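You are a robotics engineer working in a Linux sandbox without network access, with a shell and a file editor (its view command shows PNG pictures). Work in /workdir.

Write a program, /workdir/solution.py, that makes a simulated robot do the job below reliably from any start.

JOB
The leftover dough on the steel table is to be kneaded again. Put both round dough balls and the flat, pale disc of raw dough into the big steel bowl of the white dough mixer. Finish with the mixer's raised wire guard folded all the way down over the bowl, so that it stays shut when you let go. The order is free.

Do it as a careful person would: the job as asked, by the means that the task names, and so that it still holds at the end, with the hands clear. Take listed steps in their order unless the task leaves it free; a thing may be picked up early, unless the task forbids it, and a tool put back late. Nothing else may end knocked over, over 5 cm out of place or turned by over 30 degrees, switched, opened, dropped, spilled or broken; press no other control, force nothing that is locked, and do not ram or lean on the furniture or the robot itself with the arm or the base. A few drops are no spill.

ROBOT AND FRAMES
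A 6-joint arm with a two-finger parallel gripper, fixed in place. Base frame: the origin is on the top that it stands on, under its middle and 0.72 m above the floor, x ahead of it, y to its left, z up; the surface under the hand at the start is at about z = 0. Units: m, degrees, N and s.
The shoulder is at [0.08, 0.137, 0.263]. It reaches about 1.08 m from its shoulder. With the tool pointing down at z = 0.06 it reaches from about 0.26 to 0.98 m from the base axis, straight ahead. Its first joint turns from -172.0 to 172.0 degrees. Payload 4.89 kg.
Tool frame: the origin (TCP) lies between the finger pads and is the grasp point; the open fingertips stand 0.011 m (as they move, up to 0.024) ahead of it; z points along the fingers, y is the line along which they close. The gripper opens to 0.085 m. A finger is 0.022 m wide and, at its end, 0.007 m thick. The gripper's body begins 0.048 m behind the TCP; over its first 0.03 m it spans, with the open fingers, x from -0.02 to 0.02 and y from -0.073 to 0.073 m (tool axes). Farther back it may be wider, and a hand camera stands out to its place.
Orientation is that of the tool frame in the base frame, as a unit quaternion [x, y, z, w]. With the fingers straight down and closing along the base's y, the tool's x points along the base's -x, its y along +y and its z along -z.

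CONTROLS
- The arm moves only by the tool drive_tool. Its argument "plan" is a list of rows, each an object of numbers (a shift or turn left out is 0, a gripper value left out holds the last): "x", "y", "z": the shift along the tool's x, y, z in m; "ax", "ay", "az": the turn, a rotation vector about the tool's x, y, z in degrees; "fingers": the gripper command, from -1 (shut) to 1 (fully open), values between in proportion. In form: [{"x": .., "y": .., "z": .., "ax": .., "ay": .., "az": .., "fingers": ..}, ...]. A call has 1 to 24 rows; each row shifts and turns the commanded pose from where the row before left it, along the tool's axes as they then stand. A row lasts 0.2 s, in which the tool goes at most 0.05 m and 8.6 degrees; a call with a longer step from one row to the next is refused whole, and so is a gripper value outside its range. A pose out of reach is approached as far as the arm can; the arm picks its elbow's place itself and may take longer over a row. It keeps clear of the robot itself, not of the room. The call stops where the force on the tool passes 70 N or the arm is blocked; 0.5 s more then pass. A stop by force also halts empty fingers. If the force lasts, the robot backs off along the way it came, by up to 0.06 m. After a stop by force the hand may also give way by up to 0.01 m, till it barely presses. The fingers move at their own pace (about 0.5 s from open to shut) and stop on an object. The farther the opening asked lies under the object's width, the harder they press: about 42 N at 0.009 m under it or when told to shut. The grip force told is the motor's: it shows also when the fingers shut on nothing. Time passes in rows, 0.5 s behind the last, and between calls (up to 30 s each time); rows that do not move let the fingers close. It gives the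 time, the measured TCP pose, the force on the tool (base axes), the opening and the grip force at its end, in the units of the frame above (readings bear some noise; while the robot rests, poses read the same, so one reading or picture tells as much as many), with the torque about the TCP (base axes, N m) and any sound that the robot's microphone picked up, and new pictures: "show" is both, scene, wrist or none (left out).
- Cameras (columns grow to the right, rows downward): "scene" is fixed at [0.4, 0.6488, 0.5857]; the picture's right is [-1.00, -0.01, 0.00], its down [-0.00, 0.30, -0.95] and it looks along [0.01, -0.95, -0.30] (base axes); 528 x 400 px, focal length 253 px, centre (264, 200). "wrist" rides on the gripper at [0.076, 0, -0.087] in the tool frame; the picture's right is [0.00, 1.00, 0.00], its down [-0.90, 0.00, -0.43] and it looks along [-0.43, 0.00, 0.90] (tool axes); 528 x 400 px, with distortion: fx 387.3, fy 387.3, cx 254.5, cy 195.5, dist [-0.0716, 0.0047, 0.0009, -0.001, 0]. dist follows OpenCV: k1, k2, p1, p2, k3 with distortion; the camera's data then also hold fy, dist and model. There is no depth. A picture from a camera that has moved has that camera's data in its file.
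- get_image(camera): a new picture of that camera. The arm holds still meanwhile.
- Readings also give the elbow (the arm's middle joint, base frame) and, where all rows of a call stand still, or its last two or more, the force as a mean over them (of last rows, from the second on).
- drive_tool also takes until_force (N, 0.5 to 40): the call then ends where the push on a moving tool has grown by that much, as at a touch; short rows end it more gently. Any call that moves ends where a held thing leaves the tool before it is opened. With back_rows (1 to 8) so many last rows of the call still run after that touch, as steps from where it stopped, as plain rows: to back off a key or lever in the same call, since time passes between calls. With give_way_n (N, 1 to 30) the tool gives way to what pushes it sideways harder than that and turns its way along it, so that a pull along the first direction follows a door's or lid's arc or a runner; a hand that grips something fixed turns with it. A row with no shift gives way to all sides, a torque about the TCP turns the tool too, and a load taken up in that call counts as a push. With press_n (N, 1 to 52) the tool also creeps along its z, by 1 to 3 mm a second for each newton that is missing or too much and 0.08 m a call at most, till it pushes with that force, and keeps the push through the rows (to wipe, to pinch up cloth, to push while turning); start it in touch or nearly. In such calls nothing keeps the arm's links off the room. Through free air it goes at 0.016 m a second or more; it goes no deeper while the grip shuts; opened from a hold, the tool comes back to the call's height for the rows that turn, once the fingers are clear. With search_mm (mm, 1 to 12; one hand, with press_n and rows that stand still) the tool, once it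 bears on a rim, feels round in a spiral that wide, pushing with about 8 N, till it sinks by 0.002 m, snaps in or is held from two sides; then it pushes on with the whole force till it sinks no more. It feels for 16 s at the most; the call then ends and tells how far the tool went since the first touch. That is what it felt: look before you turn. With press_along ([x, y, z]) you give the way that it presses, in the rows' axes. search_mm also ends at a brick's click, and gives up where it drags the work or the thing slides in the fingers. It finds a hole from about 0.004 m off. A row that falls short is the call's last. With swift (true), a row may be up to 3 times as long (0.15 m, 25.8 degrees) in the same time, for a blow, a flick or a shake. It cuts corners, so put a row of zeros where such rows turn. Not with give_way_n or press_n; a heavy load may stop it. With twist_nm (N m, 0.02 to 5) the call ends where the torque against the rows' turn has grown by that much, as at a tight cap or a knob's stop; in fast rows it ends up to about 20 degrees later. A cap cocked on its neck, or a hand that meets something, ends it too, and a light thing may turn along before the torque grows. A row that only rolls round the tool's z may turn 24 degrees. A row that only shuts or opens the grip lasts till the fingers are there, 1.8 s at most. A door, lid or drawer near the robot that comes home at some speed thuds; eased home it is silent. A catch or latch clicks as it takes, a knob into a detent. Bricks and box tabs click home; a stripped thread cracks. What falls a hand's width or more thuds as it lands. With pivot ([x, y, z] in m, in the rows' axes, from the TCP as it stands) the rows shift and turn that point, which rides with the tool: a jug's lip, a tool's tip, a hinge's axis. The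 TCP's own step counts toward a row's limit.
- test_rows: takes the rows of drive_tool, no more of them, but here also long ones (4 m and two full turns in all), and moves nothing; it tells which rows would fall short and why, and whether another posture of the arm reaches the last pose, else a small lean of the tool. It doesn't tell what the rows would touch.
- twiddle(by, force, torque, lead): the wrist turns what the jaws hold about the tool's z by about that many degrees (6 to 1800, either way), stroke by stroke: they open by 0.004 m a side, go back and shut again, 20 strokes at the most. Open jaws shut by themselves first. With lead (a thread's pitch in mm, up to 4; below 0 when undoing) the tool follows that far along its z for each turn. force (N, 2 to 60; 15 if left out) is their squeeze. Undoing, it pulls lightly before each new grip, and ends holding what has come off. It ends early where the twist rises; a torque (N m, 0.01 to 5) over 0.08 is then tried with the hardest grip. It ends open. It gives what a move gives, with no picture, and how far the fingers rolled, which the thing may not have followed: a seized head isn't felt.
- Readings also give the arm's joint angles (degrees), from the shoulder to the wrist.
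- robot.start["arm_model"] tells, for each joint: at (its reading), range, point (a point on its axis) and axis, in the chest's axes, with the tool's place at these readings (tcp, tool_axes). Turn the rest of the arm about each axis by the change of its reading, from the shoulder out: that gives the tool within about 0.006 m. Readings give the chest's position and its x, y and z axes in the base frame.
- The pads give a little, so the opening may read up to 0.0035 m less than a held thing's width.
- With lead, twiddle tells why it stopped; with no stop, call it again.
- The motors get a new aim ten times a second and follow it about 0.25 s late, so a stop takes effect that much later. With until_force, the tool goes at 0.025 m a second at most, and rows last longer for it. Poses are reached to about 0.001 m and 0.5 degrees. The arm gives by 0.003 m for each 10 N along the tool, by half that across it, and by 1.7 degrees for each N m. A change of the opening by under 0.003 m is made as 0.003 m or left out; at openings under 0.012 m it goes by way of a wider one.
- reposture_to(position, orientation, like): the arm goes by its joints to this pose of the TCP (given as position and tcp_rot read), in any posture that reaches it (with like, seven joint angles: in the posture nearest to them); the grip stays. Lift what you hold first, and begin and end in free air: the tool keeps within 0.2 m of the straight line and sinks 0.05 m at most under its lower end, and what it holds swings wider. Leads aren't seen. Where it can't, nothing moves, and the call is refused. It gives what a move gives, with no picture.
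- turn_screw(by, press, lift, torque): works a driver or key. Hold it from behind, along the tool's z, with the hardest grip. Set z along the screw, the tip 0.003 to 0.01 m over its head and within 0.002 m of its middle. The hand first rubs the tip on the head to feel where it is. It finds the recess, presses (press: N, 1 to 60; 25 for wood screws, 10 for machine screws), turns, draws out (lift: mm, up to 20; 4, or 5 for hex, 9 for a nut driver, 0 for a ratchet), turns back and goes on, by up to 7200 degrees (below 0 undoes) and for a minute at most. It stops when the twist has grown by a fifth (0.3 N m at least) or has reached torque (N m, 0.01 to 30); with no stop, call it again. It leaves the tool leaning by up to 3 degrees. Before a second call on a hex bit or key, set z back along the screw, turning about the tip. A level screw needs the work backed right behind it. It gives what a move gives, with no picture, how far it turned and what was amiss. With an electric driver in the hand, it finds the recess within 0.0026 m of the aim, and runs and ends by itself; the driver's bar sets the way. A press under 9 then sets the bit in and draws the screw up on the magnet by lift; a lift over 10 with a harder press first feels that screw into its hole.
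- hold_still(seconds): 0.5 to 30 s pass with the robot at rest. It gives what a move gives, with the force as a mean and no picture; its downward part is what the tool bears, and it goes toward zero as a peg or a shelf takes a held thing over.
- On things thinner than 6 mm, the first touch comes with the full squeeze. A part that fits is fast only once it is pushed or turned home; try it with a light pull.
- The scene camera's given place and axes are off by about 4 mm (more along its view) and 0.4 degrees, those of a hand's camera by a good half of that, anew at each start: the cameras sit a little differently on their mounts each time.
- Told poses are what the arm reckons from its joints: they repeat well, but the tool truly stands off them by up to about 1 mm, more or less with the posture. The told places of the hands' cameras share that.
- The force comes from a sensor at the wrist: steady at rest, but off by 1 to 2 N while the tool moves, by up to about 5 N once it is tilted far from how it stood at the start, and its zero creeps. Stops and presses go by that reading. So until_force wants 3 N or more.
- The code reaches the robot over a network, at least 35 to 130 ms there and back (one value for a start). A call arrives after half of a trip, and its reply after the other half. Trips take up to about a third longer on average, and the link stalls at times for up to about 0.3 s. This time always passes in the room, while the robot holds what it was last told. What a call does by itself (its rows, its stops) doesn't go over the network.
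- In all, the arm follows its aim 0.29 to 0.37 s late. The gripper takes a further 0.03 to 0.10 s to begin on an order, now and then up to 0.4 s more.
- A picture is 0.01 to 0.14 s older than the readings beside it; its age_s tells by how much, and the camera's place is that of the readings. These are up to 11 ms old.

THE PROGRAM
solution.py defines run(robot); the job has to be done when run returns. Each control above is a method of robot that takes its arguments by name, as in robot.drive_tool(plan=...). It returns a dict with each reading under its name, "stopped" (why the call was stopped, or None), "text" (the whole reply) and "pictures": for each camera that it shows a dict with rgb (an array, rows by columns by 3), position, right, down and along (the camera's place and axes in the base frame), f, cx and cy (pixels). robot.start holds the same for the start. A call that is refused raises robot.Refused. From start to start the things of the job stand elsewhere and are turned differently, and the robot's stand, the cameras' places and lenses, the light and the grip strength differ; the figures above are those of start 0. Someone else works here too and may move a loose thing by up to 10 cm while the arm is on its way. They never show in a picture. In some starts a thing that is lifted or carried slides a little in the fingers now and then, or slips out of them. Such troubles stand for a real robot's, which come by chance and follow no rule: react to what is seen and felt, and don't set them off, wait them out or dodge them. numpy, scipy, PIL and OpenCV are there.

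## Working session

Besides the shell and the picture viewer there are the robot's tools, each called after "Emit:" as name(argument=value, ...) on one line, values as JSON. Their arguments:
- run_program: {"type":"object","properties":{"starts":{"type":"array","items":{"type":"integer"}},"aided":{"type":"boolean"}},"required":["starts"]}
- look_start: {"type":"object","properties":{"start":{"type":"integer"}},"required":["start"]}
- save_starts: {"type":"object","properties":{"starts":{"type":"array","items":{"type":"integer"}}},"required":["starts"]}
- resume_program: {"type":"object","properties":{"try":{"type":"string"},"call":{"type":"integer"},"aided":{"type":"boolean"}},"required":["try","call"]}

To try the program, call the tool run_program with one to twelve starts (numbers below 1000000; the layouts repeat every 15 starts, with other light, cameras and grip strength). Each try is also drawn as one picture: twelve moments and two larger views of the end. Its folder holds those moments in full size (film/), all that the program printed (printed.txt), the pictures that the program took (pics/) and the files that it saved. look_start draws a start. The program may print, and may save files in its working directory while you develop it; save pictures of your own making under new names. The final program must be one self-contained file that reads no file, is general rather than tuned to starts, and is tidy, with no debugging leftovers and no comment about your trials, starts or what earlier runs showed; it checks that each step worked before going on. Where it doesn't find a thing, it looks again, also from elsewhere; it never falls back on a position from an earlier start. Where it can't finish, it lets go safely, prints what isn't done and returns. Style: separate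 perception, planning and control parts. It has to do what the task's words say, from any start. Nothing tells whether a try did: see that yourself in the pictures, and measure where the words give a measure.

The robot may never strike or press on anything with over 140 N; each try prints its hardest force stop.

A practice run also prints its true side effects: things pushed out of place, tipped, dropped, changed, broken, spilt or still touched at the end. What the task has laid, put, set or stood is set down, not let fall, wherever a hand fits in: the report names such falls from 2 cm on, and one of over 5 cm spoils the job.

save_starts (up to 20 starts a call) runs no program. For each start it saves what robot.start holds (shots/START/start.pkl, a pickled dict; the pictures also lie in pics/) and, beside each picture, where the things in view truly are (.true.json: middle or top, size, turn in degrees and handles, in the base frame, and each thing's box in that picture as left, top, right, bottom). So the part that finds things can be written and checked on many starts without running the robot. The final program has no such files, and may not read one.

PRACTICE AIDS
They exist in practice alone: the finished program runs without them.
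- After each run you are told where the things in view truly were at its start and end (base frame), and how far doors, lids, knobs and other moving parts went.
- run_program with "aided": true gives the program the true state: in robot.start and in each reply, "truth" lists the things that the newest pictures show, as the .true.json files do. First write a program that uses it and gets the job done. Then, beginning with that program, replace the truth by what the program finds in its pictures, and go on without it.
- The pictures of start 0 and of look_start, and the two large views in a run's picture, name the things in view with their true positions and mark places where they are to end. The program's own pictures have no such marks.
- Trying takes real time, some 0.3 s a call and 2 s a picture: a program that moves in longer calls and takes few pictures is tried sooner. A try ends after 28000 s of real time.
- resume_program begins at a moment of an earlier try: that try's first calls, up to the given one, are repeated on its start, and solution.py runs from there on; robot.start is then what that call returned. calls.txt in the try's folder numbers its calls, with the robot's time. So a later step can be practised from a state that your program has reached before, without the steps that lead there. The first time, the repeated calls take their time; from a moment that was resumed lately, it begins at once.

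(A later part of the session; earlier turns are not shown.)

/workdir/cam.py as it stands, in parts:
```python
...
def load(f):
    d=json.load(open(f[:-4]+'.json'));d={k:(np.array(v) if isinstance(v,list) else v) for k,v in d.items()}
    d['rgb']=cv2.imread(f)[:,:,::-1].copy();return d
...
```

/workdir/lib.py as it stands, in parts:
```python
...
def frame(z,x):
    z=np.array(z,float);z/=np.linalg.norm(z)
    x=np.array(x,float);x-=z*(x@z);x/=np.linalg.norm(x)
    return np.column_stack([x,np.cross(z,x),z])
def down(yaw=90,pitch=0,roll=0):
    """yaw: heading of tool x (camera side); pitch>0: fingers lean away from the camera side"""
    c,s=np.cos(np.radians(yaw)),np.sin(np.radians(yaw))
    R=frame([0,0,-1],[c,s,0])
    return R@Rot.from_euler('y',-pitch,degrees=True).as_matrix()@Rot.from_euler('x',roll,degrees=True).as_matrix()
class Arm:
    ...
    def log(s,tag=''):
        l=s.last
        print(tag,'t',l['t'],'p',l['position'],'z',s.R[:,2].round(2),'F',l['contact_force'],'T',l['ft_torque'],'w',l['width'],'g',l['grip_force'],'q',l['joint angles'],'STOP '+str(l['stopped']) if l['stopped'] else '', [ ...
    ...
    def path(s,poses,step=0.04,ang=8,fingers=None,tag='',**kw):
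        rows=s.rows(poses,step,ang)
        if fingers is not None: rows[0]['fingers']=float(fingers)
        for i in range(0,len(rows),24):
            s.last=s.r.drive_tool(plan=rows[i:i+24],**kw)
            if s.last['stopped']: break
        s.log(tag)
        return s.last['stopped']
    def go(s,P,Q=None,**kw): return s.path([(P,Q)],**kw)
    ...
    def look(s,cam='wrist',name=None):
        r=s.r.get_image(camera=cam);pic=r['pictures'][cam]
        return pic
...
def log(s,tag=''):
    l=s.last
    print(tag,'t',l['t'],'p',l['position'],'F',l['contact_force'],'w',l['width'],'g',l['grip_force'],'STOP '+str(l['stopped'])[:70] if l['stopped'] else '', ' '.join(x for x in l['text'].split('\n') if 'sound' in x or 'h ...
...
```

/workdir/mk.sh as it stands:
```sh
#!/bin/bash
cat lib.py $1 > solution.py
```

View /workdir/v/a.png

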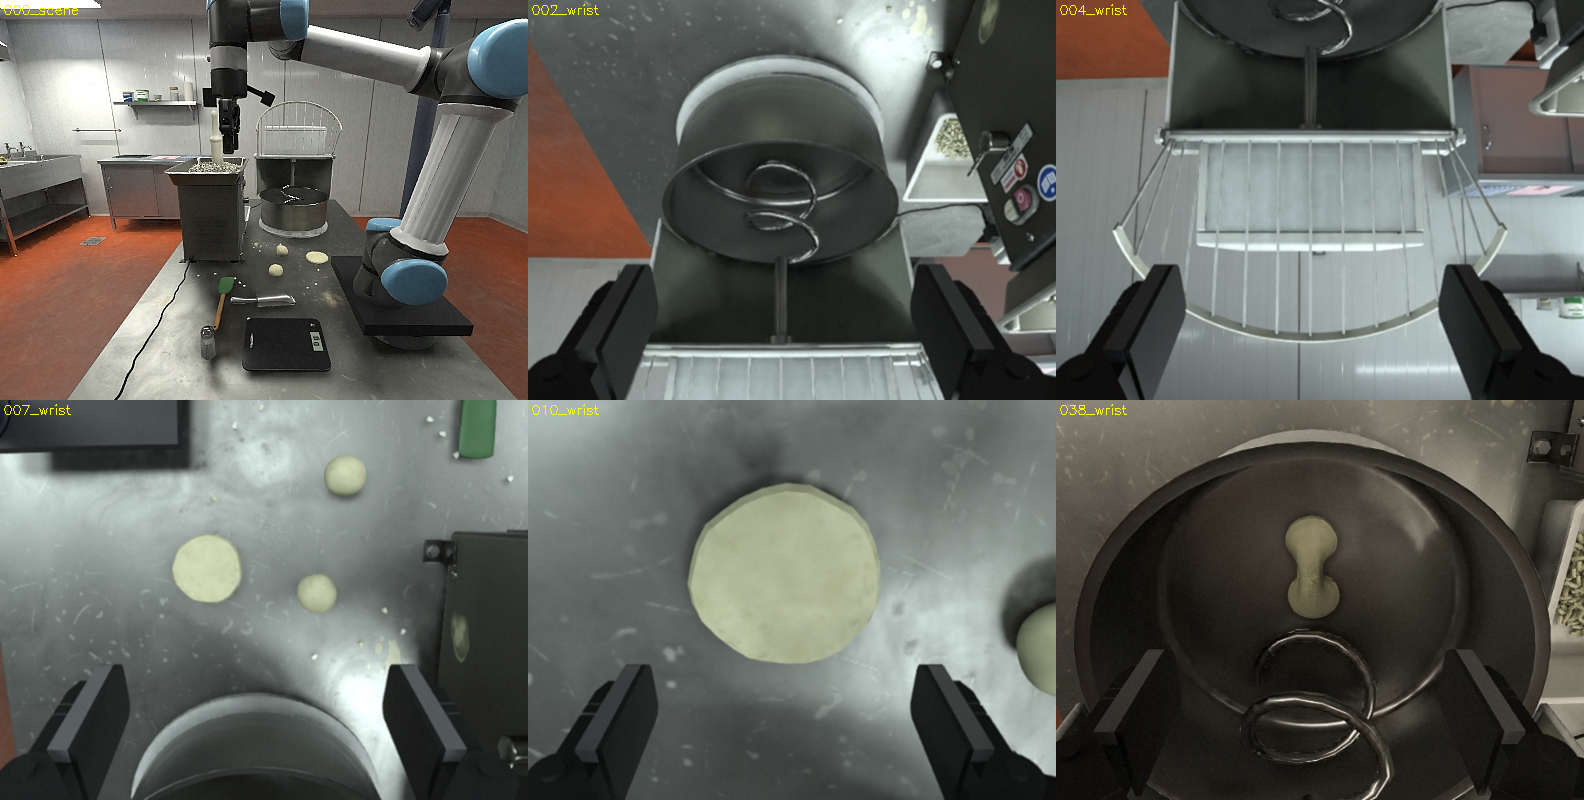

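View /workdir/v/b.png

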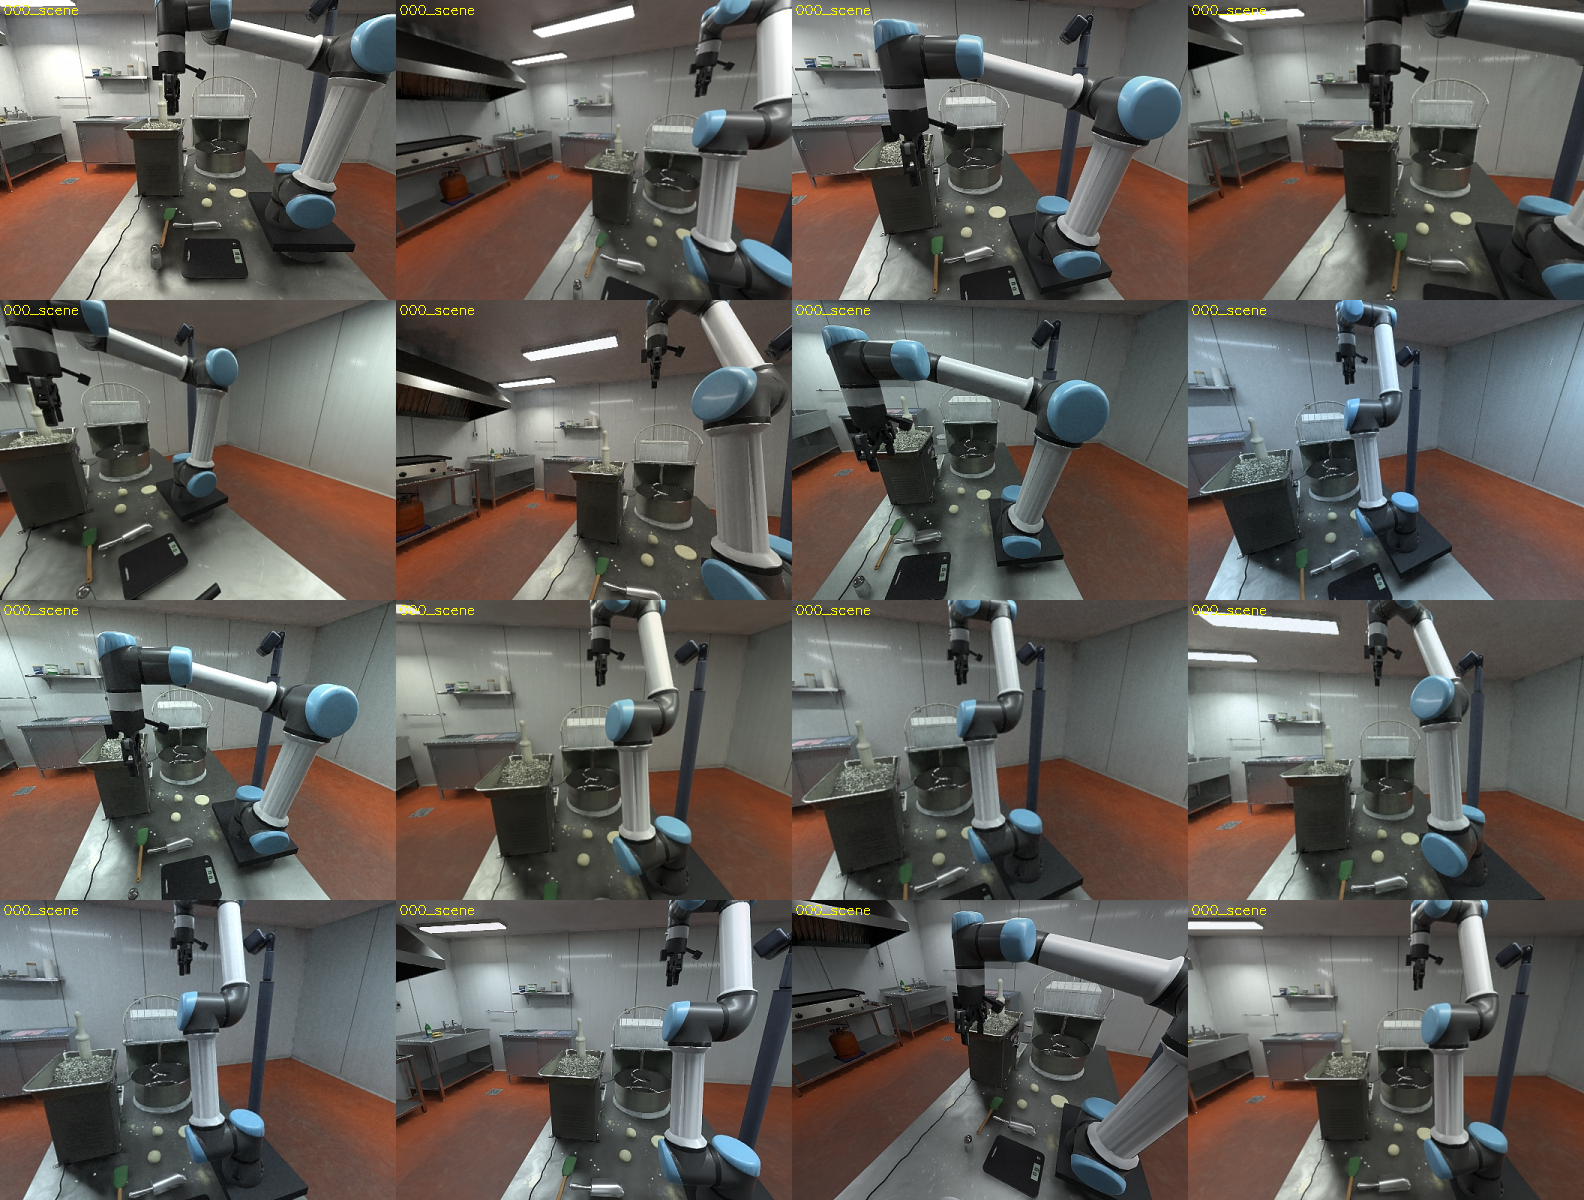

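```bash
cd /workdir; python3 - <<'E'
import pickle,numpy as np
for s in range(35):
    d=pickle.load(open(f'shots/{s}/start.pkl','rb'))
    if s==0: print(d.keys(), d['pictures']['scene'].keys(), d['pictures']['wrist'].keys())
    a,b=d['pictures']['scene'],d['pictures']['wrist']
    print(s,np.round(d['position'],2),np.round(d['tcp_rot'],2),np.round(d['joint angles']),a.get('model'),a.get('dist'),round(a['f']),b.get('model'),round(b['f']),np.round(b.get('dist'),2),a['rgb'].shape,b['rgb'].shape)
E
```

```text
dict_keys(['stopped', 'text', 't', 'position', 'tcp_rot', 'contact_force', 'ft_torque', 'width', 'grip_force', 'joint angles', 'elbow', 'chest position', 'chest axes', 'pictures', 'arm_model']) dict_keys(['position', 'right', 'down', 'along', 'f', 'cx', 'cy', 'age_s', 'rgb']) dict_keys(['position', 'right', 'down', 'along', 'f', 'cx', 'cy', 'fy', 'dist', 'model', 'age_s', 'rgb'])
0 [0.48 0.07 0.53] [0. 1. 0. 0.] [ -8. -11.   0.  87.  76.  90.  -8.] None None 253 radial 387 [-0.07  0.    0.   -0.    0.  ] (400, 528, 3) (400, 528, 3)
1 [ 0.23 -0.31  0.8 ] [0. 1. 0. 0.] [-84.  12.   0.   9.  21.  90. -84.] None None 198 radial 387 [-0.07  0.    0.   -0.    0.  ] (400, 528, 3) (400, 528, 3)
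2 [0.48 0.07 0.53] [0. 1. 0. 0.] [ -8. -11.   0.  87.  76.  90.  -8.] None None 256 radial 387 [-0.07  0.    0.   -0.    0.  ] (400, 528, 3) (400, 528, 3)
3 [0.48 0.08 0.53] [0. 1. 0. 0.] [ -8. -11.   0.  87.  76.  90.  -8.] None None 251 radial 387 [-0.07  0.    0.   -0.    0.  ] (400, 528, 3) (400, 528, 3)
4 [0.48 0.09 0.53] [0. 1. 0. 0.] [ -6. -10.   0.  86.  76.  90.  -6.] None None 210 radial 387 [-0.07  0.    0.   -0.    0.  ] (400, 528, 3) (400, 528, 3)
5 [ 0.35 -0.16  0.8 ] [ 0.  1. -0.  0.] [-52.   7.   0.  17.  24.  90. -52.] None None 209 radial 387 [-0.07  0.    0.   -0.    0.  ] (400, 528, 3) (400, 528, 3)
6 [0.48 0.08 0.53] [0. 1. 0. 0.] [ -8. -11.   0.  87.  76.  90.  -8.] None None 212 radial 387 [-0.07  0.    0.   -0.    0.  ] (400, 528, 3) (400, 528, 3)
7 [ 0.18 -0.35  0.8 ] [0. 1. 0. 0.] [-93.  16.   0.   2.  18.  90. -93.] None None 221 radial 387 [-0.07  0.    0.   -0.    0.  ] (400, 528, 3) (400, 528, 3)
8 [0.48 0.07 0.53] [0. 1. 0. 0.] [ -8. -11.   0.  87.  76.  90.  -8.] None None 220 radial 387 [-0.07  0.    0.   -0.    0.  ] (400, 528, 3) (400, 528, 3)
9 [ 0.26 -0.28  0.8 ] [0. 1. 0. 0.] [-77.  10.   0.  12.  22.  90. -77.] None None 247 radial 387 [-0.07  0.    0.   -0.    0.  ] (400, 528, 3) (400, 528, 3)
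10 [ 0.19 -0.34  0.8 ] [0. 1. 0. 0.] [-91.  15.   0.   5.  19.  90. -91.] None None 251 radial 387 [-0.07  0.    0.   -0.    0.  ] (400, 528, 3) (400, 528, 3)
11 [ 0.36 -0.15  0.8 ] [0. 1. 0. 0.] [-51.   6.   0.  17.  24.  90. -51.] None None 213 radial 387 [-0.07  0.    0.   -0.    0.  ] (400, 528, 3) (400, 528, 3)
12 [ 0.18 -0.34  0.8 ] [ 0.  1.  0. -0.] [-92.  15.   0.   3.  19.  90. -92.] None None 268 radial 387 [-0.07  0.    0.   -0.    0.  ] (400, 528, 3) (400, 528, 3)
13 [ 0.21 -0.33  0.8 ] [0. 1. 0. 0.] [-88.  13.   0.   7.  20.  90. -88.] None None 250 radial 387 [-0.07  0.    0.   -0.    0.  ] (400, 528, 3) (400, 528, 3)
14 [0.48 0.09 0.53] [0. 1. 0. 0.] [ -6. -10.   0.  86.  76.  90.  -6.] None None 222 radial 387 [-0.07  0.    0.   -0.    0.  ] (400, 528, 3) (400, 528, 3)
15 [ 0.26 -0.28  0.8 ] [0. 1. 0. 0.] [-77.  10.   0.  12.  22.  90. -77.] None None 240 radial 387 [-0.07  0.    0.   -0.    0.  ] (400, 528, 3) (400, 528, 3)
16 [0.48 0.08 0.53] [0. 1. 0. 0.] [ -8. -11.   0.  87.  76.  90.  -8.] None None 197 radial 387 [-0.07  0.    0.   -0.    0.  ] (400, 528, 3) (400, 528, 3)
17 [0.48 0.07 0.53] [0. 1. 0. 0.] [ -8. -11.   0.  87.  76.  90.  -8.] None None 198 radial 387 [-0.07  0.    0.   -0.    0.  ] (400, 528, 3) (400, 528, 3)
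18 [0.48 0.07 0.53] [0. 1. 0. 0.] [ -8. -11.   0.  87.  76.  90.  -8.] None None 200 radial 387 [-0.07  0.    0.   -0.    0.  ] (400, 528, 3) (400, 528, 3)
19 [0.48 0.09 0.53] [0. 1. 0. 0.] [ -6. -10.   0.  86.  76.  90.  -6.] None None 208 radial 387 [-0.07  0.    0.   -0.    0.  ] (400, 528, 3) (400, 528, 3)
20 [0.48 0.07 0.53] [ 0.  1. -0.  0.] [ -8. -10.   0.  87.  76.  90.  -8.] None None 232 radial 387 [-0.07  0.    0.   -0.    0.  ] (400, 528, 3) (400, 528, 3)
21 [0.48 0.07 0.53] [ 0.  1. -0. -0.] [ -8. -11.   0.  87.  76.  90.  -8.] None None 220 radial 387 [-0.07  0.    0.   -0.    0.  ] (400, 528, 3) (400, 528, 3)
22 [0.48 0.07 0.53] [0. 1. 0. 0.] [ -8. -11.   0.  87.  76.  90.  -8.] None None 213 radial 387 [-0.07  0.    0.   -0.    0.  ] (400, 528, 3) (400, 528, 3)
23 [ 0.2  -0.33  0.8 ] [0. 1. 0. 0.] [-90.  14.   0.   6.  20.  90. -90.] None None 242 radial 387 [-0.07  0.    0.   -0.    0.  ] (400, 528, 3) (400, 528, 3)
24 [ 0.32 -0.21  0.8 ] [0. 1. 0. 0.] [-62.   8.   0.  16.  23.  90. -62.] None None 219 radial 387 [-0.07  0.    0.   -0.    0.  ] (400, 528, 3) (400, 528, 3)
25 [ 0.33 -0.2   0.8 ] [0. 1. 0. 0.] [-59.   7.   0.  16.  23.  90. -59.] None None 230 radial 387 [-0.07  0.    0.   -0.    0.  ] (400, 528, 3) (400, 528, 3)
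26 [0.48 0.09 0.53] [ 0.  1.  0. -0.] [ -6. -10.   0.  86.  76.  90.  -6.] None None 216 radial 387 [-0.07  0.    0.   -0.    0.  ] (400, 528, 3) (400, 528, 3)
27 [ 0.17 -0.35  0.8 ] [-0.  1.  0. -0.] [-93.  16.   0.   2.  18.  90. -94.] None None 245 radial 387 [-0.07  0.    0.   -0.    0.  ] (400, 528, 3) (400, 528, 3)
28 [ 0.36 -0.13  0.8 ] [0. 1. 0. 0.] [-48.   6.   0.  18.  24.  90. -48.] None None 206 radial 387 [-0.07  0.    0.   -0.    0.  ] (400, 528, 3) (400, 528, 3)
29 [ 0.35 -0.16  0.8 ] [0. 1. 0. 0.] [-53.   7.   0.  17.  24.  90. -53.] None None 199 radial 387 [-0.07  0.    0.   -0.    0.  ] (400, 528, 3) (400, 528, 3)
30 [ 0.36 -0.14  0.8 ] [0. 1. 0. 0.] [-48.   6.   0.  18.  24.  90. -48.] None None 220 radial 387 [-0.07  0.    0.   -0.    0.  ] (400, 528, 3) (400, 528, 3)
31 [0.48 0.08 0.53] [-0.  1.  0.  0.] [ -8. -11.   0.  87.  76.  90.  -8.] None None 263 radial 387 [-0.07  0.    0.   -0.    0.  ] (400, 528, 3) (400, 528, 3)
32 [ 0.34 -0.18  0.8 ] [0. 1. 0. 0.] [-56.   7.   0.  17.  23.  90. -56.] None None 244 radial 387 [-0.07  0.    0.   -0.    0.  ] (400, 528, 3) (400, 528, 3)
33 [ 0.35 -0.16  0.8 ] [ 0.  1. -0.  0.] [-52.   7.   0.  17.  24.  90. -52.] None None 252 radial 387 [-0.07  0.    0.   -0.    0.  ] (400, 528, 3) (400, 528, 3)
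34 [ 0.22 -0.32  0.8 ] [0. 1. 0. 0.] [-85.  12.   0.   8.  21.  90. -85.] None None 198 radial 387 [-0.07  0.    0.   -0.    0.  ] (400, 528, 3) (400, 528, 3)
```

```bash
cd /workdir; mkdir -p src; cat > src/a_head.py <<'E'
"""Put two dough balls and a dough disc into the mixer's bowl, then fold the mixer's guard down.

Lengths are in metres, angles in degrees and forces in newtons. Places are in the base frame,
where the table is z = 0, unless they are said to be in the mixer's frame (see Mixer).
"""
from dataclasses import dataclass

import cv2
import numpy as np
from scipy import ndimage, optimize
from scipy.spatial.transform import Rotation

# Shape of the mixer, in its own frame.
BOWL_FLOOR = 0.036
BOWL_RIM = 0.195
BOWL_RADIUS = 0.18
HINGE = np.array([0.0, -0.018, 0.409])
BAND_RADIUS = 0.283      # from the hinge to the middle of the guard's front band
GUARD_RAISED = 134.5     # the guard's angle when it is raised; it is shut at 0
WIRES = (0.0, 0.0445, 0.087, 0.1255, 0.1575)

UP = np.array([0.0, 0.0, 1.0])


def heading(angle):
    """The level unit vector that points along a heading."""
    return np.array([np.cos(np.radians(angle)), np.sin(np.radians(angle)), 0.0])


def bearing(vector):
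    """The heading of a vector."""
    return float(np.degrees(np.arctan2(vector[1], vector[0])))


def wrapped(angle, period=360.0):
    return (angle + period / 2) % period - period / 2


def turn(axis, angle):
    return Rotation.from_euler(axis, angle, degrees=True).as_matrix()


E
cat > src/b_mixer.py <<'E'
# ======================================================================== perception

class View:
    """A picture, freed of lens distortion, with the geometry of its camera."""

    def __init__(self, picture):
        self.eye = np.array(picture["position"], float)
        self.axes = np.array([picture["right"], picture["down"], picture["along"]], float)
        self.focal = np.array([picture["f"], picture.get("fy", picture["f"])], float)
        self.middle = np.array([picture["cx"], picture["cy"]], float)
        self.rgb = np.ascontiguousarray(picture["rgb"], np.uint8)
        if picture.get("dist") is not None:
            lens = np.diag([*self.focal, 1.0])
            lens[:2, 2] = self.middle
            self.rgb = cv2.undistort(self.rgb, lens, np.array(picture["dist"], float))
        self._edges = {}

    def project(self, points):
        """Pixels and depths of points."""
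        local = (np.asarray(points, float) - self.eye) @ self.axes.T
        depth = np.maximum(local[..., 2], 1e-3)
        return local[..., :2] / depth[..., None] * self.focal + self.middle, depth

    def rays(self, pixels):
        """Unit lines of sight through pixels."""
        flat = (np.asarray(pixels, float) - self.middle) / self.focal
        rays = flat @ self.axes[:2] + self.axes[2]
        return rays / np.linalg.norm(rays, axis=-1, keepdims=True)

    def on_level(self, pixels, height):
        """Where the lines of sight through pixels meet a level plane."""
        rays = self.rays(pixels)
        return self.eye + rays * (height - self.eye[2]) / np.minimum(rays[..., 2:], -1e-3)

    def edge_match(self, pixels, normals, blur):
        """For each pixel: near 1 on an edge with the given normal, below 0 on a crossing one."""
        if blur not in self._edges:
            grey = cv2.GaussianBlur(np.log(self.rgb.mean(axis=2, dtype=np.float32) + 15), (0, 0), 0.8)
            gx, gy = cv2.Sobel(grey, -1, 1, 0) / 8, cv2.Sobel(grey, -1, 0, 1) / 8
            doubled = np.array([gx * gx - gy * gy, 2 * gx * gy]) / (gx * gx + gy * gy + 0.03 ** 2)
            self._edges[blur] = [cv2.GaussianBlur(part, (0, 0), blur) for part in doubled]
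        cos, sin = (ndimage.map_coordinates(part, [pixels[..., 1], pixels[..., 0]], order=1)
                    for part in self._edges[blur])
        nx, ny = normals[..., 0], normals[..., 1]
        return cos * (nx * nx - ny * ny) + sin * 2 * nx * ny


@dataclass
class Mixer:
    """The mixer's frame: the origin lies on the table under the bowl's middle, the first axis
    runs along the guard's hinge, the second out of the mixer's front, the third up."""
    x: float
    y: float
    facing: float

    @property
    def axes(self):
        return np.array([heading(self.facing - 90), heading(self.facing), UP])

    def to_base(self, points):
        return np.asarray(points, float) @ self.axes + [self.x, self.y, 0.0]

    def to_local(self, points):
        return (np.asarray(points, float) - [self.x, self.y, 0.0]) @ self.axes.T


def arc(radius, height, half_angle, count):
    angles = np.radians(np.linspace(-half_angle, half_angle, count))
    return np.column_stack([radius * np.sin(angles), radius * np.cos(angles), np.full(count, height)])


def body_outline(count):
    """Curves along the sharp edges of the mixer's fixed parts, each with the radius of its bar."""
    curves = [arc(0.1964, BOWL_RIM, 110, 2 * count), arc(0.200, 0.0186, 65, count), arc(0.180, 0.028, 55, count),
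              np.linspace(HINGE - [0.19, 0.002, 0], HINGE + [0.19, -0.002, 0], count)]
    curves += [np.linspace([side, -0.0186, 0.22], [side, -0.0186, 0.38], count // 2) for side in (-0.2127, 0.2127)]
    return [(curve, 0.0) for curve in curves]


def guard_outline(angle, count, wires=True):
    """The same for the guard, standing open by an angle."""
    curves = [(arc(0.208, -0.205, 80, count), 0.0), (arc(0.204, -0.191, 80, count), 0.0)]
    for offset in sorted({side * offset for offset in WIRES for side in (-1, 1)}) if wires else ():
        foot = [offset, np.sqrt(0.202 ** 2 - offset ** 2), -0.197]
        curves.append((np.linspace([offset, 0, 0], foot, count // 3 + 2)[1:-1], 0.002))
    return [(curve @ turn("x", angle).T + HINGE, radius) for curve, radius in curves]


def outline_score(view, outline, poses, blur):
    """How well an outline lies on the view's edges, for each of the mixer's poses (x, y, facing)."""
    points = np.vstack([curve for curve, _ in outline])
    ahead = points + 0.01 * np.vstack([np.gradient(curve, axis=0) for curve, _ in outline])
    radii = np.concatenate([np.full(len(curve), radius) for curve, radius in outline])
    poses = np.atleast_2d(poses)
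    axes = Rotation.from_euler("z", poses[:, 2:] - 90, degrees=True).as_matrix().transpose(0, 2, 1)
    origins = poses[:, None, :] * [1, 1, 0]
    pixels, depth = view.project(points @ axes + origins)
    along = view.project(ahead @ axes + origins)[0] - pixels
    normals = along[..., ::-1] * [-1, 1] / (np.linalg.norm(along, axis=-1, keepdims=True) + 1e-9)
    sides = (-1, 1) if radii.any() else (0,)
    flank = normals * (radii * view.focal[0] / depth)[..., None]
    return np.mean([view.edge_match(pixels + side * flank, normals, blur).mean(axis=1) for side in sides], axis=0)


def fit_mixer(views, outline, poses, stages):
    """The best of some poses, refined in stages of (blur, step); gives the mixer and its score."""
    def score(some, blur):
        return np.mean([outline_score(view, outline, some, blur) for view in views], axis=0)

    def refined(pose):
        for blur, step in stages:
            simplex = pose + np.vstack([np.zeros(3), np.diag([step, step, 250 * step])])
            result = optimize.minimize(lambda trial: -score(trial, blur)[0], pose, method="Nelder-Mead",
                                       options={"initial_simplex": simplex, "maxfev": 70})
            pose = result.x
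        return Mixer(*pose), -result.fun

    scores = np.concatenate([score(some, stages[0][0]) for some in np.array_split(poses, len(poses) // 2000 + 1)])
    seeds = []
    for pose in poses[np.argsort(-scores)[:300]]:
        if len(seeds) < 6 and all(np.linalg.norm((pose - seed) / [1, 1, 250]) > 5 * stages[0][1] for seed in seeds):
            seeds.append(pose)
    return max(map(refined, seeds), key=lambda fit: fit[1])


def grid(*ranges):
    return np.stack(np.meshgrid(*ranges), axis=-1).reshape(-1, len(ranges))


def search_mixer(view):
    """Look for the mixer anywhere within the arm's reach, with its front roughly toward the robot."""
    span = np.arange(-1.0, 1.0, 0.02)
    poses = grid(span, span, np.arange(-48, 49, 12))
    poses[:, 2] += np.degrees(np.arctan2(-poses[:, 1], -poses[:, 0]))
    distance = np.hypot(poses[:, 0], poses[:, 1])
    poses = poses[(distance > 0.45) & (distance < 1.0)]
    outline = body_outline(14) + guard_outline(GUARD_RAISED, 14, wires=False)
    return fit_mixer([view], outline, poses, [(2.0, 0.01), (0.8, 0.004)])


def measure_mixer(views, rough):
    """Place the mixer exactly from near views."""
    span = np.arange(-0.06, 0.061, 0.008)
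    poses = grid(rough.x + span, rough.y + span, rough.facing + np.arange(-15, 16, 2.5))
    outline = body_outline(20) + guard_outline(GUARD_RAISED, 20)
    return fit_mixer(views, outline, poses, [(3.0, 0.004), (1.5, 0.002), (0.6, 0.001)])


def measure_guard(view, mixer):
    """The angle by which the guard stands open, and the score of that fit."""
    pose = [mixer.x, mixer.y, mixer.facing]

    def best(angles, blur):
        return max((outline_score(view, guard_outline(angle, 30), pose, blur)[0], angle) for angle in angles)

    _, rough = best(np.arange(-2, GUARD_RAISED + 2, 1.0), 1.5)
    score, angle = best(rough + np.arange(-1.5, 1.51, 0.1), 0.6)
    return angle, score


E
cat > t1.py <<'E'
exec(open('src/a_head.py').read()+open('src/b_mixer.py').read())
import pickle,json,glob,time,cam
for s in range(35):
    d=pickle.load(open(f'shots/{s}/start.pkl','rb'))
    T=json.load(open(glob.glob(f'shots/{s}/pics/*scene.true.json')[0]))
    pv=[t['pivot'] for t in T['things'] if 'guard' in t['name']]
    t=time.time();m,sc=search_mixer(View(d['pictures']['scene']))
    print(s,np.round([m.x,m.y,m.facing,sc],3),np.round(m.to_base(HINGE)-pv[0],3) if pv else None,round(time.time()-t,1))
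E
python3 t1.py
```

```text
0 [ 0.246 -0.738 90.743  0.587] [0.006 0.021 0.   ] 1.3
1 [ 0.223 -0.773 89.406  0.614] [-0.017 -0.014  0.   ] 1.4
2 [ 0.241 -0.752 87.973  0.628] [0.001 0.007 0.   ] 1.3
3 [ 0.241 -0.757 89.626  0.692] [0.001 0.002 0.   ] 1.4
4 [ 0.24  -0.706 90.798  0.653] [0.    0.003 0.   ] 1.3
5 [ 0.249 -0.732 91.735  0.529] [0.01  0.027 0.   ] 1.4
6 [ 0.246 -0.789 84.679  0.596] [ 0.004 -0.03   0.   ] 1.2
7 [ 0.253 -0.774 91.349  0.563] [ 0.013 -0.015  0.   ] 1.4
8 [ 0.234 -0.783 88.902  0.589] [-0.006 -0.024  0.   ] 1.2
9 [ 0.235 -0.695 90.237  0.559] [-0.005  0.014  0.   ] 1.4
10 [ 0.239 -0.742 90.279  0.519] [-0.001  0.017  0.   ] 1.2
11 [ 0.246 -0.726 90.882  0.664] [ 0.007 -0.017  0.   ] 1.3
12 [ 0.256 -0.771 88.262  0.587] [ 0.016 -0.012  0.   ] 1.2
13 [ 0.24  -0.759 97.124  0.598] [0.002 0.    0.   ] 1.4
14 [ 0.23  -0.706 90.457  0.604] [-0.01   0.003  0.   ] 1.2
15 [ 0.244 -0.766 92.832  0.58 ] [ 0.004 -0.007  0.   ] 1.4
16 [ 0.248 -0.787 88.307  0.655] [ 0.007 -0.028  0.   ] 1.2
17 [ 0.241 -0.779 89.808  0.599] [ 0.001 -0.02   0.   ] 1.4
18 [ 0.239 -0.807 88.468  0.592] [-0.001 -0.048  0.   ] 1.2
19 [ 0.237 -0.729 90.829  0.656] [-0.003 -0.02   0.   ] 1.4
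20 [ 0.244 -0.746 93.048  0.645] [0.005 0.013 0.   ] 1.2
21 [ 0.242 -0.74  92.586  0.577] [0.002 0.019 0.   ] 1.4
22 [ 0.238 -0.784 88.004  0.568] [-0.003 -0.025  0.   ] 1.2
23 [ 0.248 -0.756 94.624  0.585] [0.01  0.003 0.   ] 1.3
24 [ 0.235 -0.733 88.902  0.632] [-0.005 -0.024  0.   ] 1.2
25 [ 0.24  -0.768 90.413  0.696] [ 0.    -0.009  0.   ] 1.3
26 [ 0.258 -0.713 89.755  0.646] [ 0.018 -0.004  0.   ] 1.2
27 [ 0.234 -0.791 93.937  0.544] [-0.005 -0.032  0.   ] 1.3
28 [ 0.247 -0.766 91.019  0.619] [ 0.008 -0.007  0.   ] 1.2
29 [ 0.247 -0.732 85.168  0.617] [ 0.005 -0.023  0.   ] 1.4
30 [ 0.243 -0.778 88.249  0.664] [ 0.003 -0.019  0.   ] 1.2
31 [ 0.249 -0.78  86.939  0.654] [ 0.008 -0.021  0.   ] 1.4
32 [ 0.234 -0.749 90.592  0.587] [-0.006  0.01   0.   ] 1.3
33 [ 0.238 -0.787 86.109  0.616] [-0.004 -0.028  0.   ] 1.4
34 [ 0.255 -0.704 97.195  0.494] [0.017 0.005 0.   ] 1.2
```

```bash
cd /workdir; cat > t2.py <<'E'
exec(open('src/a_head.py').read()+open('src/b_mixer.py').read())
import pickle,json,glob,time,cam
fs=[]
for s in range(0,35,2):
    d=pickle.load(open(f'shots/{s}/start.pkl','rb'));view=View(d['pictures']['scene'])
    span = np.arange(-1.0, 1.0, 0.02)
    poses = grid(span, span, np.arange(-48, 49, 12))
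    poses[:, 2] += np.degrees(np.arctan2(-poses[:, 1], -poses[:, 0]))
    distance = np.hypot(poses[:, 0], poses[:, 1])
    poses = poses[(distance > 0.45) & (distance < 1.0)&(np.hypot(poses[:,0]-.24,poses[:,1]+.75)>0.25)]
    outline = body_outline(14) + guard_outline(GUARD_RAISED, 14, wires=False)
    fs.append(round(fit_mixer([view], outline, poses, [(2.0, 0.01), (0.8, 0.004)])[1],2))
print('false',fs)
for s in (0,2,3,6):
    V=[View(cam.load(f)) for f in sorted(glob.glob(f'runs/010_start{s}/pics/*_wrist.png'))[1:3]]
    t=time.time();m,sc=measure_mixer(V,Mixer(0.26,-0.80,97));print(s,np.round([m.x,m.y,m.facing,sc],4),time.time()-t,np.round(measure_guard(V[1],m),2))
    m,sc=measure_mixer(V,Mixer(0.36,-0.80,97));print('  off',np.round([m.x,m.y,m.facing,sc],4))
for f in sorted(glob.glob('runs/008_start0/pics/*_wrist.png'))[1:]:
    print(f,np.round(measure_guard(View(cam.load(f)),Mixer(.24,-.759,90)),2))
E
python3 t2.py; grep guard runs/008_start0/printed.txt | cut -c1-60
```

```text
false [np.float64(0.31), np.float64(0.23), np.float64(0.28), np.float64(0.25), np.float64(0.24), np.float64(0.24), np.float64(0.2), np.float64(0.26), np.float64(0.28), np.float64(0.28), np.float64(0.24), np.float64(0.23), np.float64(0.24), np.float64(0.31), np.float64(0.2), np.float64(0.23), np.float64(0.23), np.float64(0.21)]
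0 [ 0.2381 -0.7597 91.5676  0.3758] 1.4068593978881836 [62.8   0.29]
  off [ 0.2801 -0.7569 85.013   0.1491]
2 [ 0.2388 -0.7571 87.9883  0.3764] 1.348897933959961 [132.2    0.35]
  off [ 0.2383 -0.7577 88.8671  0.3729]
3 [ 0.2392 -0.7576 91.7729  0.3983] 1.3785178661346436 [134.3    0.41]
  off [ 0.2801 -0.7549 89.2302  0.168 ]
6 [ 0.2345 -0.7617 90.5705  0.3647] 1.5008313655853271 [62.6   0.29]
  off [ 0.3062 -0.7677 86.6435  0.1048]
runs/008_start0/pics/049_wrist.png [-0.3   0.37]
    guard  [79.2]
    guard  [76.6]
    guard  [-0.0]
    guard  [-0.0]
    guard  [-0.0]
    guard  [-0.0]
    guard  [-0.0]
```

```bash
cd /workdir; cat > t3.py <<'E'
exec(open('src/a_head.py').read()+open('src/b_mixer.py').read())
import glob,cam
def show(v,m,ang=GUARD_RAISED,s=2):
    im=cv2.resize(v.rgb[:,:,::-1],None,fx=s,fy=s,interpolation=cv2.INTER_CUBIC)
    for c,r in body_outline(20)+guard_outline(ang,20):
        for u in v.project(m.to_base(c))[0]:
            if np.abs(u).max()<2000: cv2.circle(im,tuple(np.round((u+.5)*s-.5).astype(int).tolist()),1,(0,0,255),-1)
    return im
ims=[]
for s in (0,6):
    V=[View(cam.load(f)) for f in sorted(glob.glob(f'runs/010_start{s}/pics/*_wrist.png'))[1:3]]
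    ims.append(np.hstack([show(v,Mixer(.24,-.759,90)) for v in V]))
    for v in V:
        print([round(outline_score(v,[c],[.24,-.759,90],0.6)[0],2).item() for c in body_outline(20)+guard_outline(GUARD_RAISED,20)])
cv2.imwrite('v/a.png',np.vstack(ims))
E
python3 t3.py
```

```text
[0.75, 0.82, 0.82, 0.93, 0.34, 0.43, 0.0, 0.0, 0.04, 0.01, 0.03, 0.02, 0.07, 0.06, 0.01, 0.03, 0.01]
[0.12, 0.0, 0.0, 0.92, 0.89, 0.71, 0.44, 0.19, 0.32, 0.19, 0.26, 0.22, 0.28, 0.28, 0.1, 0.23, 0.29]
[0.57, 0.74, 0.84, 0.89, 0.6, 0.58, 0.0, 0.0, 0.06, 0.02, 0.07, 0.05, 0.04, 0.1, 0.07, 0.02, 0.02]
[0.05, 0.0, 0.0, 0.95, 0.8, 0.83, 0.44, -0.07, 0.37, 0.07, 0.17, 0.17, 0.3, 0.21, 0.17, 0.21, 0.22]
```

View /workdir/v/a.png

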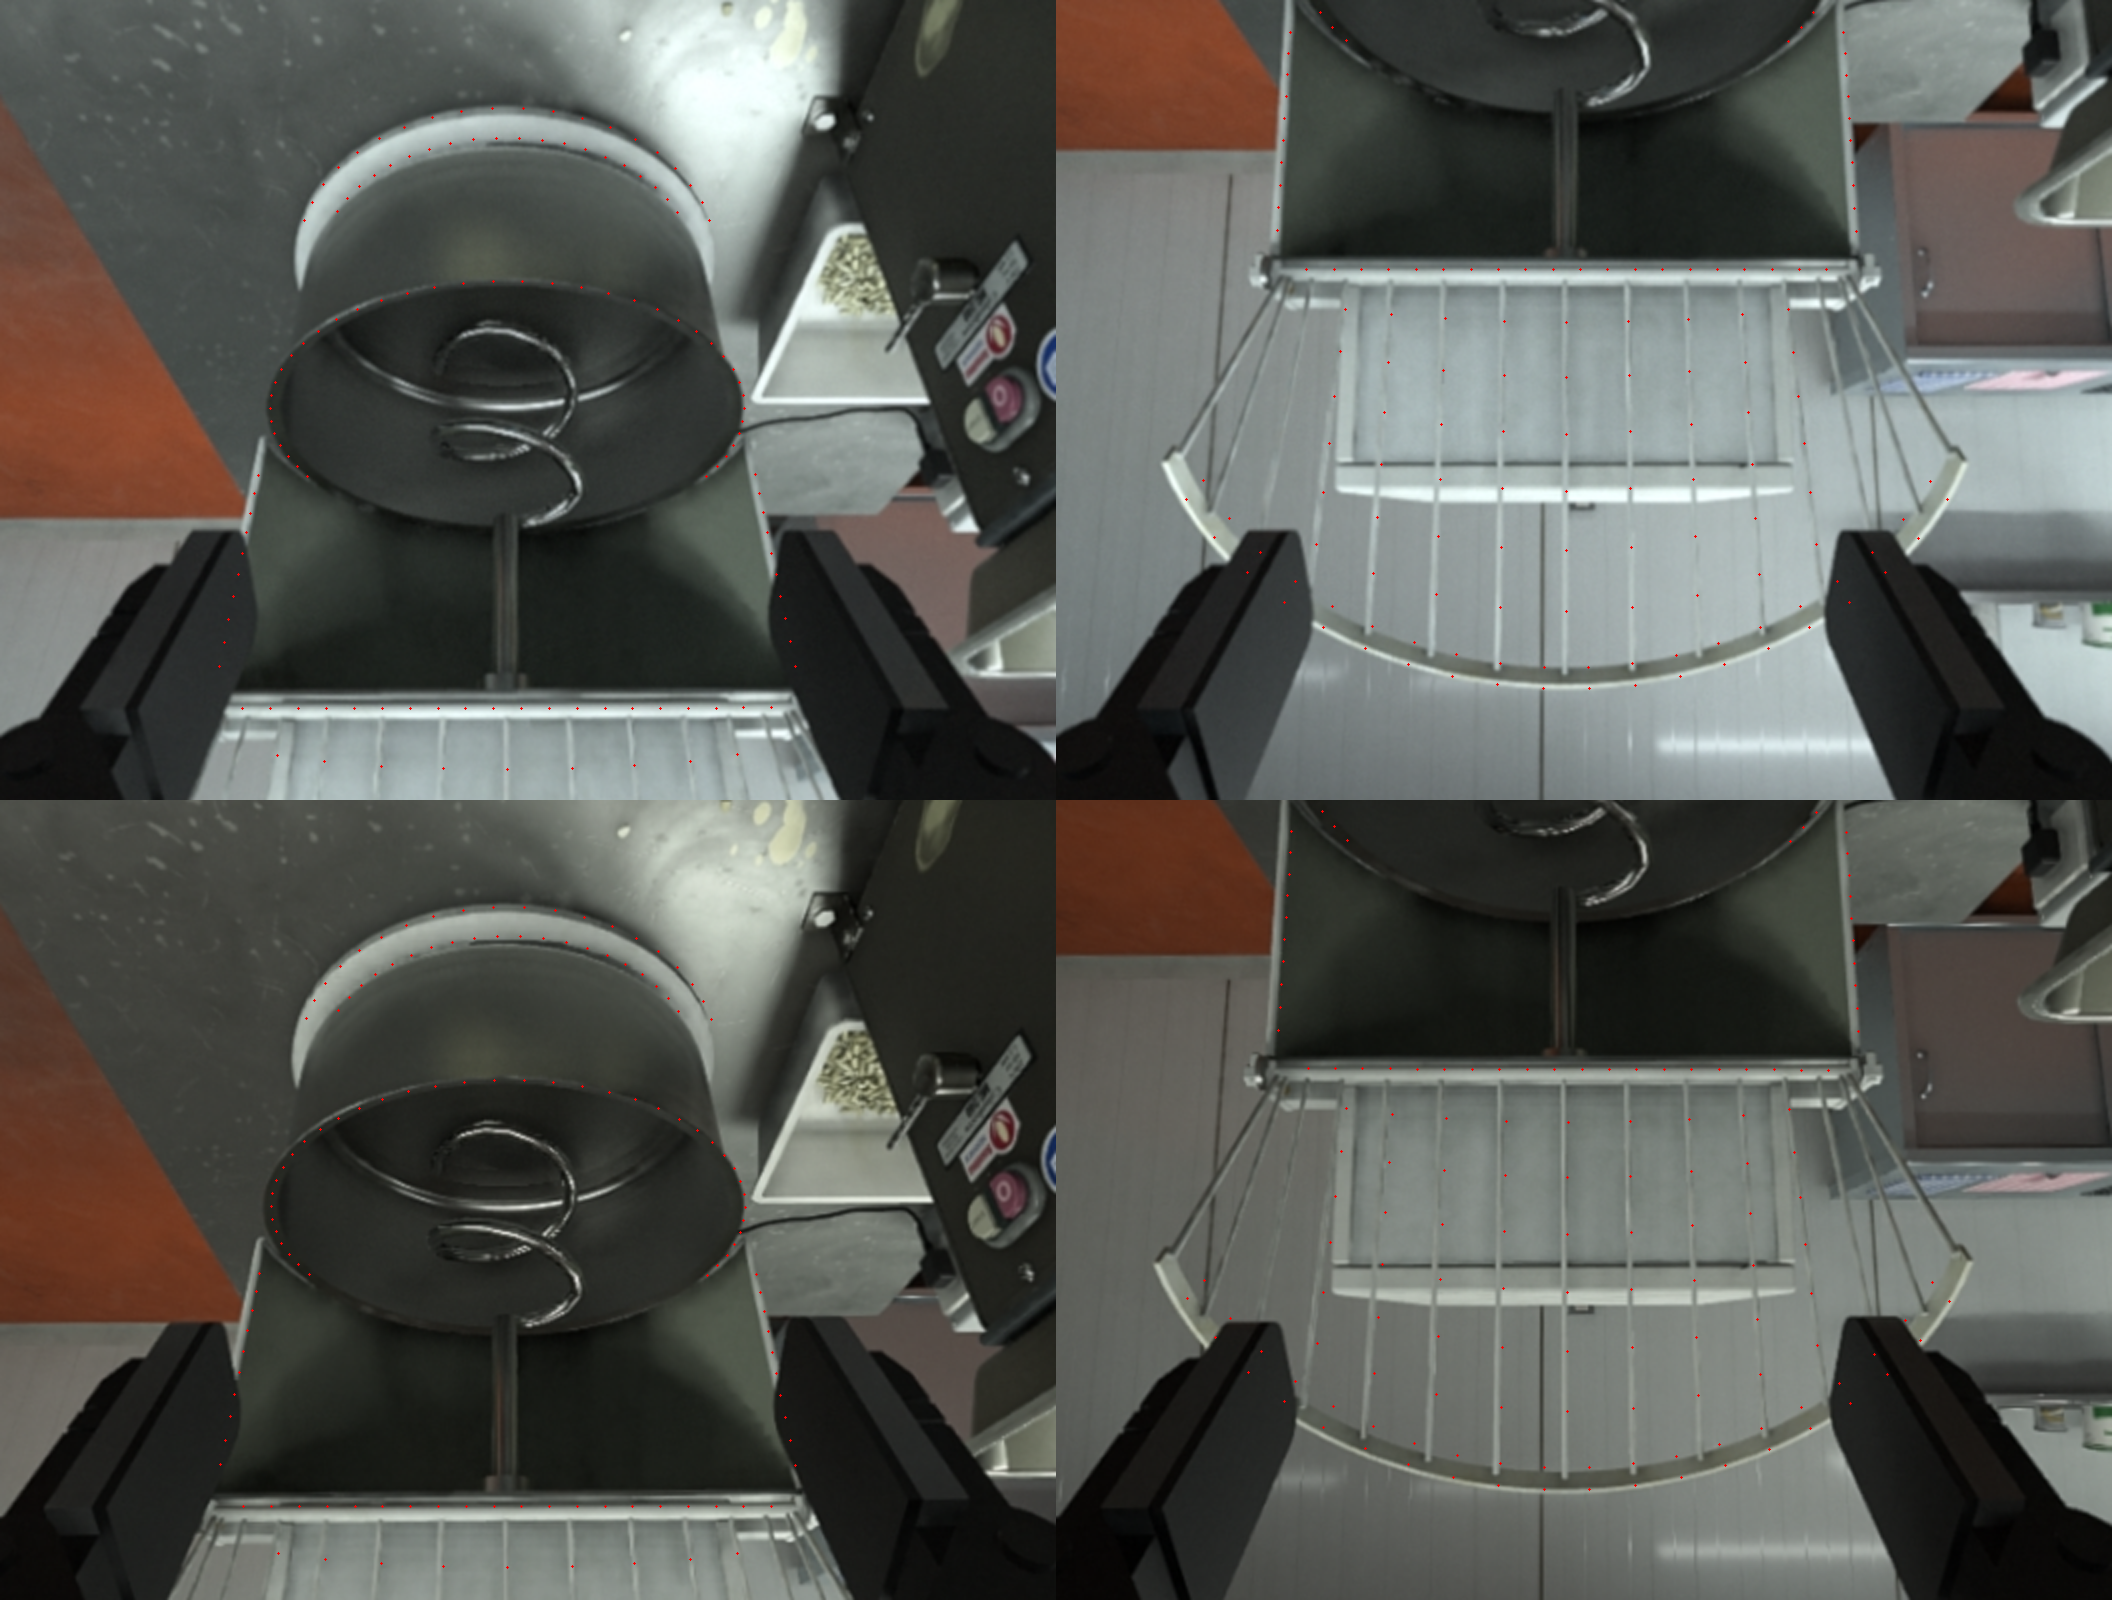

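```bash
cd /workdir; cat > t4.py <<'E'
exec(open('src/a_head.py').read()+open('src/b_mixer.py').read())
import glob,cam,time
out=body_outline(20)+guard_outline(GUARD_RAISED,20)
for s in (0,2,3,6):
  F=sorted(glob.glob(f'runs/010_start{s}/pics/*_wrist.png'))
  for idx in ((1,2),(1,2,3)):
    V=[View(cam.load(F[i])) for i in idx]
    m,sc=measure_mixer(V[:2],Mixer(0.26,-0.80,97))
    mid=V[0].middle.copy();ax=[v.axes.copy() for v in V];ey=[v.eye.copy() for v in V]
    for n in (2,3,6):
        x=np.r_[m.x,m.y,m.facing,np.zeros(n)]
        sig=np.r_[0.25,0.25,0.25,0.002,0.002,0.002][:n]
        def f(x,b):
            e=np.r_[x[3:],np.zeros(6-n)]
            for v,a,p in zip(V,ax,ey):
                v.axes=Rotation.from_rotvec(np.radians(e[:3])).as_matrix()@a;v.eye=p+e[3:]@a
            return -np.mean([outline_score(v,out,x[:3],b)[0] for v in V])+0.001*np.sum((x[3:]/sig)**2)
        t=time.time()
        for b in (1.5,0.6):
            r=optimize.minimize(f,x,args=(b,),method='Nelder-Mead',options=dict(initial_simplex=x+np.vstack([np.zeros(3+n),np.diag(np.r_[.002,.002,1,sig])]),maxfev=300));x=r.x
        print(s,idx,n,np.round(x,4),round(-r.fun,3),round(time.time()-t,1))
    for v,a,p in zip(V,ax,ey): v.axes=a;v.eye=p
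E
python3 t4.py
```

```text
0 (1, 2) 2 [ 0.2362 -0.7593 91.3707 -0.0222  0.2099] 0.377 0.5
0 (1, 2) 3 [ 0.2364 -0.7593 91.4505 -0.0243  0.1831  0.0343] 0.377 0.5
0 (1, 2) 6 [ 0.2376 -0.7583 91.6262  0.0399  0.1001  0.0554  0.0006 -0.0011 -0.0017] 0.379 0.5
0 (1, 2, 3) 2 [ 0.2361 -0.76   91.6855 -0.0245  0.1881] 0.307 0.7
0 (1, 2, 3) 3 [ 0.2366 -0.76   91.7047 -0.0259  0.1356  0.0451] 0.307 0.7
0 (1, 2, 3) 6 [ 0.2377 -0.7569 91.3521 -0.0454  0.0973  0.0044  0.0004 -0.0006 -0.0025] 0.309 0.7
2 (1, 2) 2 [ 0.2409 -0.7563 88.3153 -0.1416 -0.2202] 0.389 0.5
2 (1, 2) 3 [ 0.2396 -0.7558 88.0107 -0.1392 -0.0746 -0.0271] 0.388 0.5
2 (1, 2) 6 [ 0.2398 -0.7571 88.2354 -0.0888 -0.1484 -0.0217 -0.0003 -0.0002  0.0011] 0.389 0.5
2 (1, 2, 3) 2 [ 0.2396 -0.7562 88.0479 -0.1267 -0.0723] 0.317 0.7
2 (1, 2, 3) 3 [ 0.2395 -0.7561 88.0485 -0.1324 -0.0691 -0.0086] 0.317 0.7
2 (1, 2, 3) 6 [ 0.2397 -0.7561 87.9039 -0.0998 -0.0327  0.0424  0.0006 -0.0001  0.0006] 0.317 0.7
3 (1, 2) 2 [ 0.2394 -0.7583 91.7594  0.0661 -0.006 ] 0.401 0.4
3 (1, 2) 3 [ 0.2394 -0.7583 91.7552  0.066  -0.0042 -0.0015] 0.401 0.5
3 (1, 2) 6 [ 0.2396 -0.756  91.7024  0.0303  0.0287 -0.0028  0.0005 -0.0001 -0.0021] 0.403 0.5
3 (1, 2, 3) 2 [ 0.2378 -0.7564 92.0881  0.1025  0.134 ] 0.319 0.7
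3 (1, 2, 3) 3 [ 0.2374 -0.7563 92.1695  0.0999  0.1652 -0.0827] 0.319 0.7
3 (1, 2, 3) 6 [ 0.2401 -0.7556 91.9746 -0.0426 -0.0184 -0.032   0.0006  0.0006 -0.0026] 0.323 0.7
6 (1, 2) 2 [ 0.2361 -0.7554 91.5395 -0.2693 -0.0391] 0.381 0.4
6 (1, 2) 3 [ 0.2361 -0.755  91.3869 -0.2713 -0.0101 -0.1498] 0.382 0.5
6 (1, 2) 6 [ 0.2355 -0.7557 91.1177 -0.1441 -0.0147 -0.1666 -0.0007 -0.0009  0.0015] 0.383 0.5
6 (1, 2, 3) 2 [ 0.2379 -0.7564 91.4684 -0.2494 -0.1666] 0.307 0.7
6 (1, 2, 3) 3 [ 0.2381 -0.7551 90.5739 -0.2714 -0.0933 -0.3142] 0.308 0.7
6 (1, 2, 3) 6 [ 0.2376 -0.7552 90.56   -0.1977 -0.0756 -0.3242 -0.0001 -0.0005  0.0015] 0.31 0.7
```

```bash
cd /workdir; cat > e11.py <<'E'
Arm.log=lambda s,tag='':print(tag,s.last['stopped']) if s.last['stopped'] else None
def ori(p): 
    p=np.radians(p);return frame([0,-np.sin(p),-np.cos(p)],[-1,0,0])
def run(robot):
    a=Arm(robot)
    pv=[np.array(t['pivot']) for t in robot.start['truth'] if 'guard' in t['name']][0]
    dy=pv[1]+0.777;o=np.array([0,dy,0]);print('dy',dy)
    a.go(o+[0.24,-0.30,0.50],down(90,30),step=0.05);a.look()
    a.go(o+[0.24,-0.35,0.60],down(90,55),step=0.05);a.look()
    a.go(o+[0.24,-0.52,0.66],down(90,20),step=0.05);a.look()
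    a.go(o+[0.2625,-0.70,0.775],ori(40),step=0.05);a.look()
    a.path([(o+[0.24,-0.50,0.68],down(90,20)),(o+[0.24,-0.36,0.45],down(90,-15))],step=0.05);a.look()
    a.go(o+[0.24,-0.62,0.36],down(90,0),step=0.05);a.look()
    a.path([(o+[0.24,-0.45,0.33],down(90,0)),(o+[0.326,-0.40,0.14],down(120,0))],step=0.05);a.look()
    a.go(o+[0.17,-0.37,0.14],down(60,0),step=0.05);a.look()
    print(a.last['t'])
E
./mk.sh e11.py
```

```text
(no output)
```

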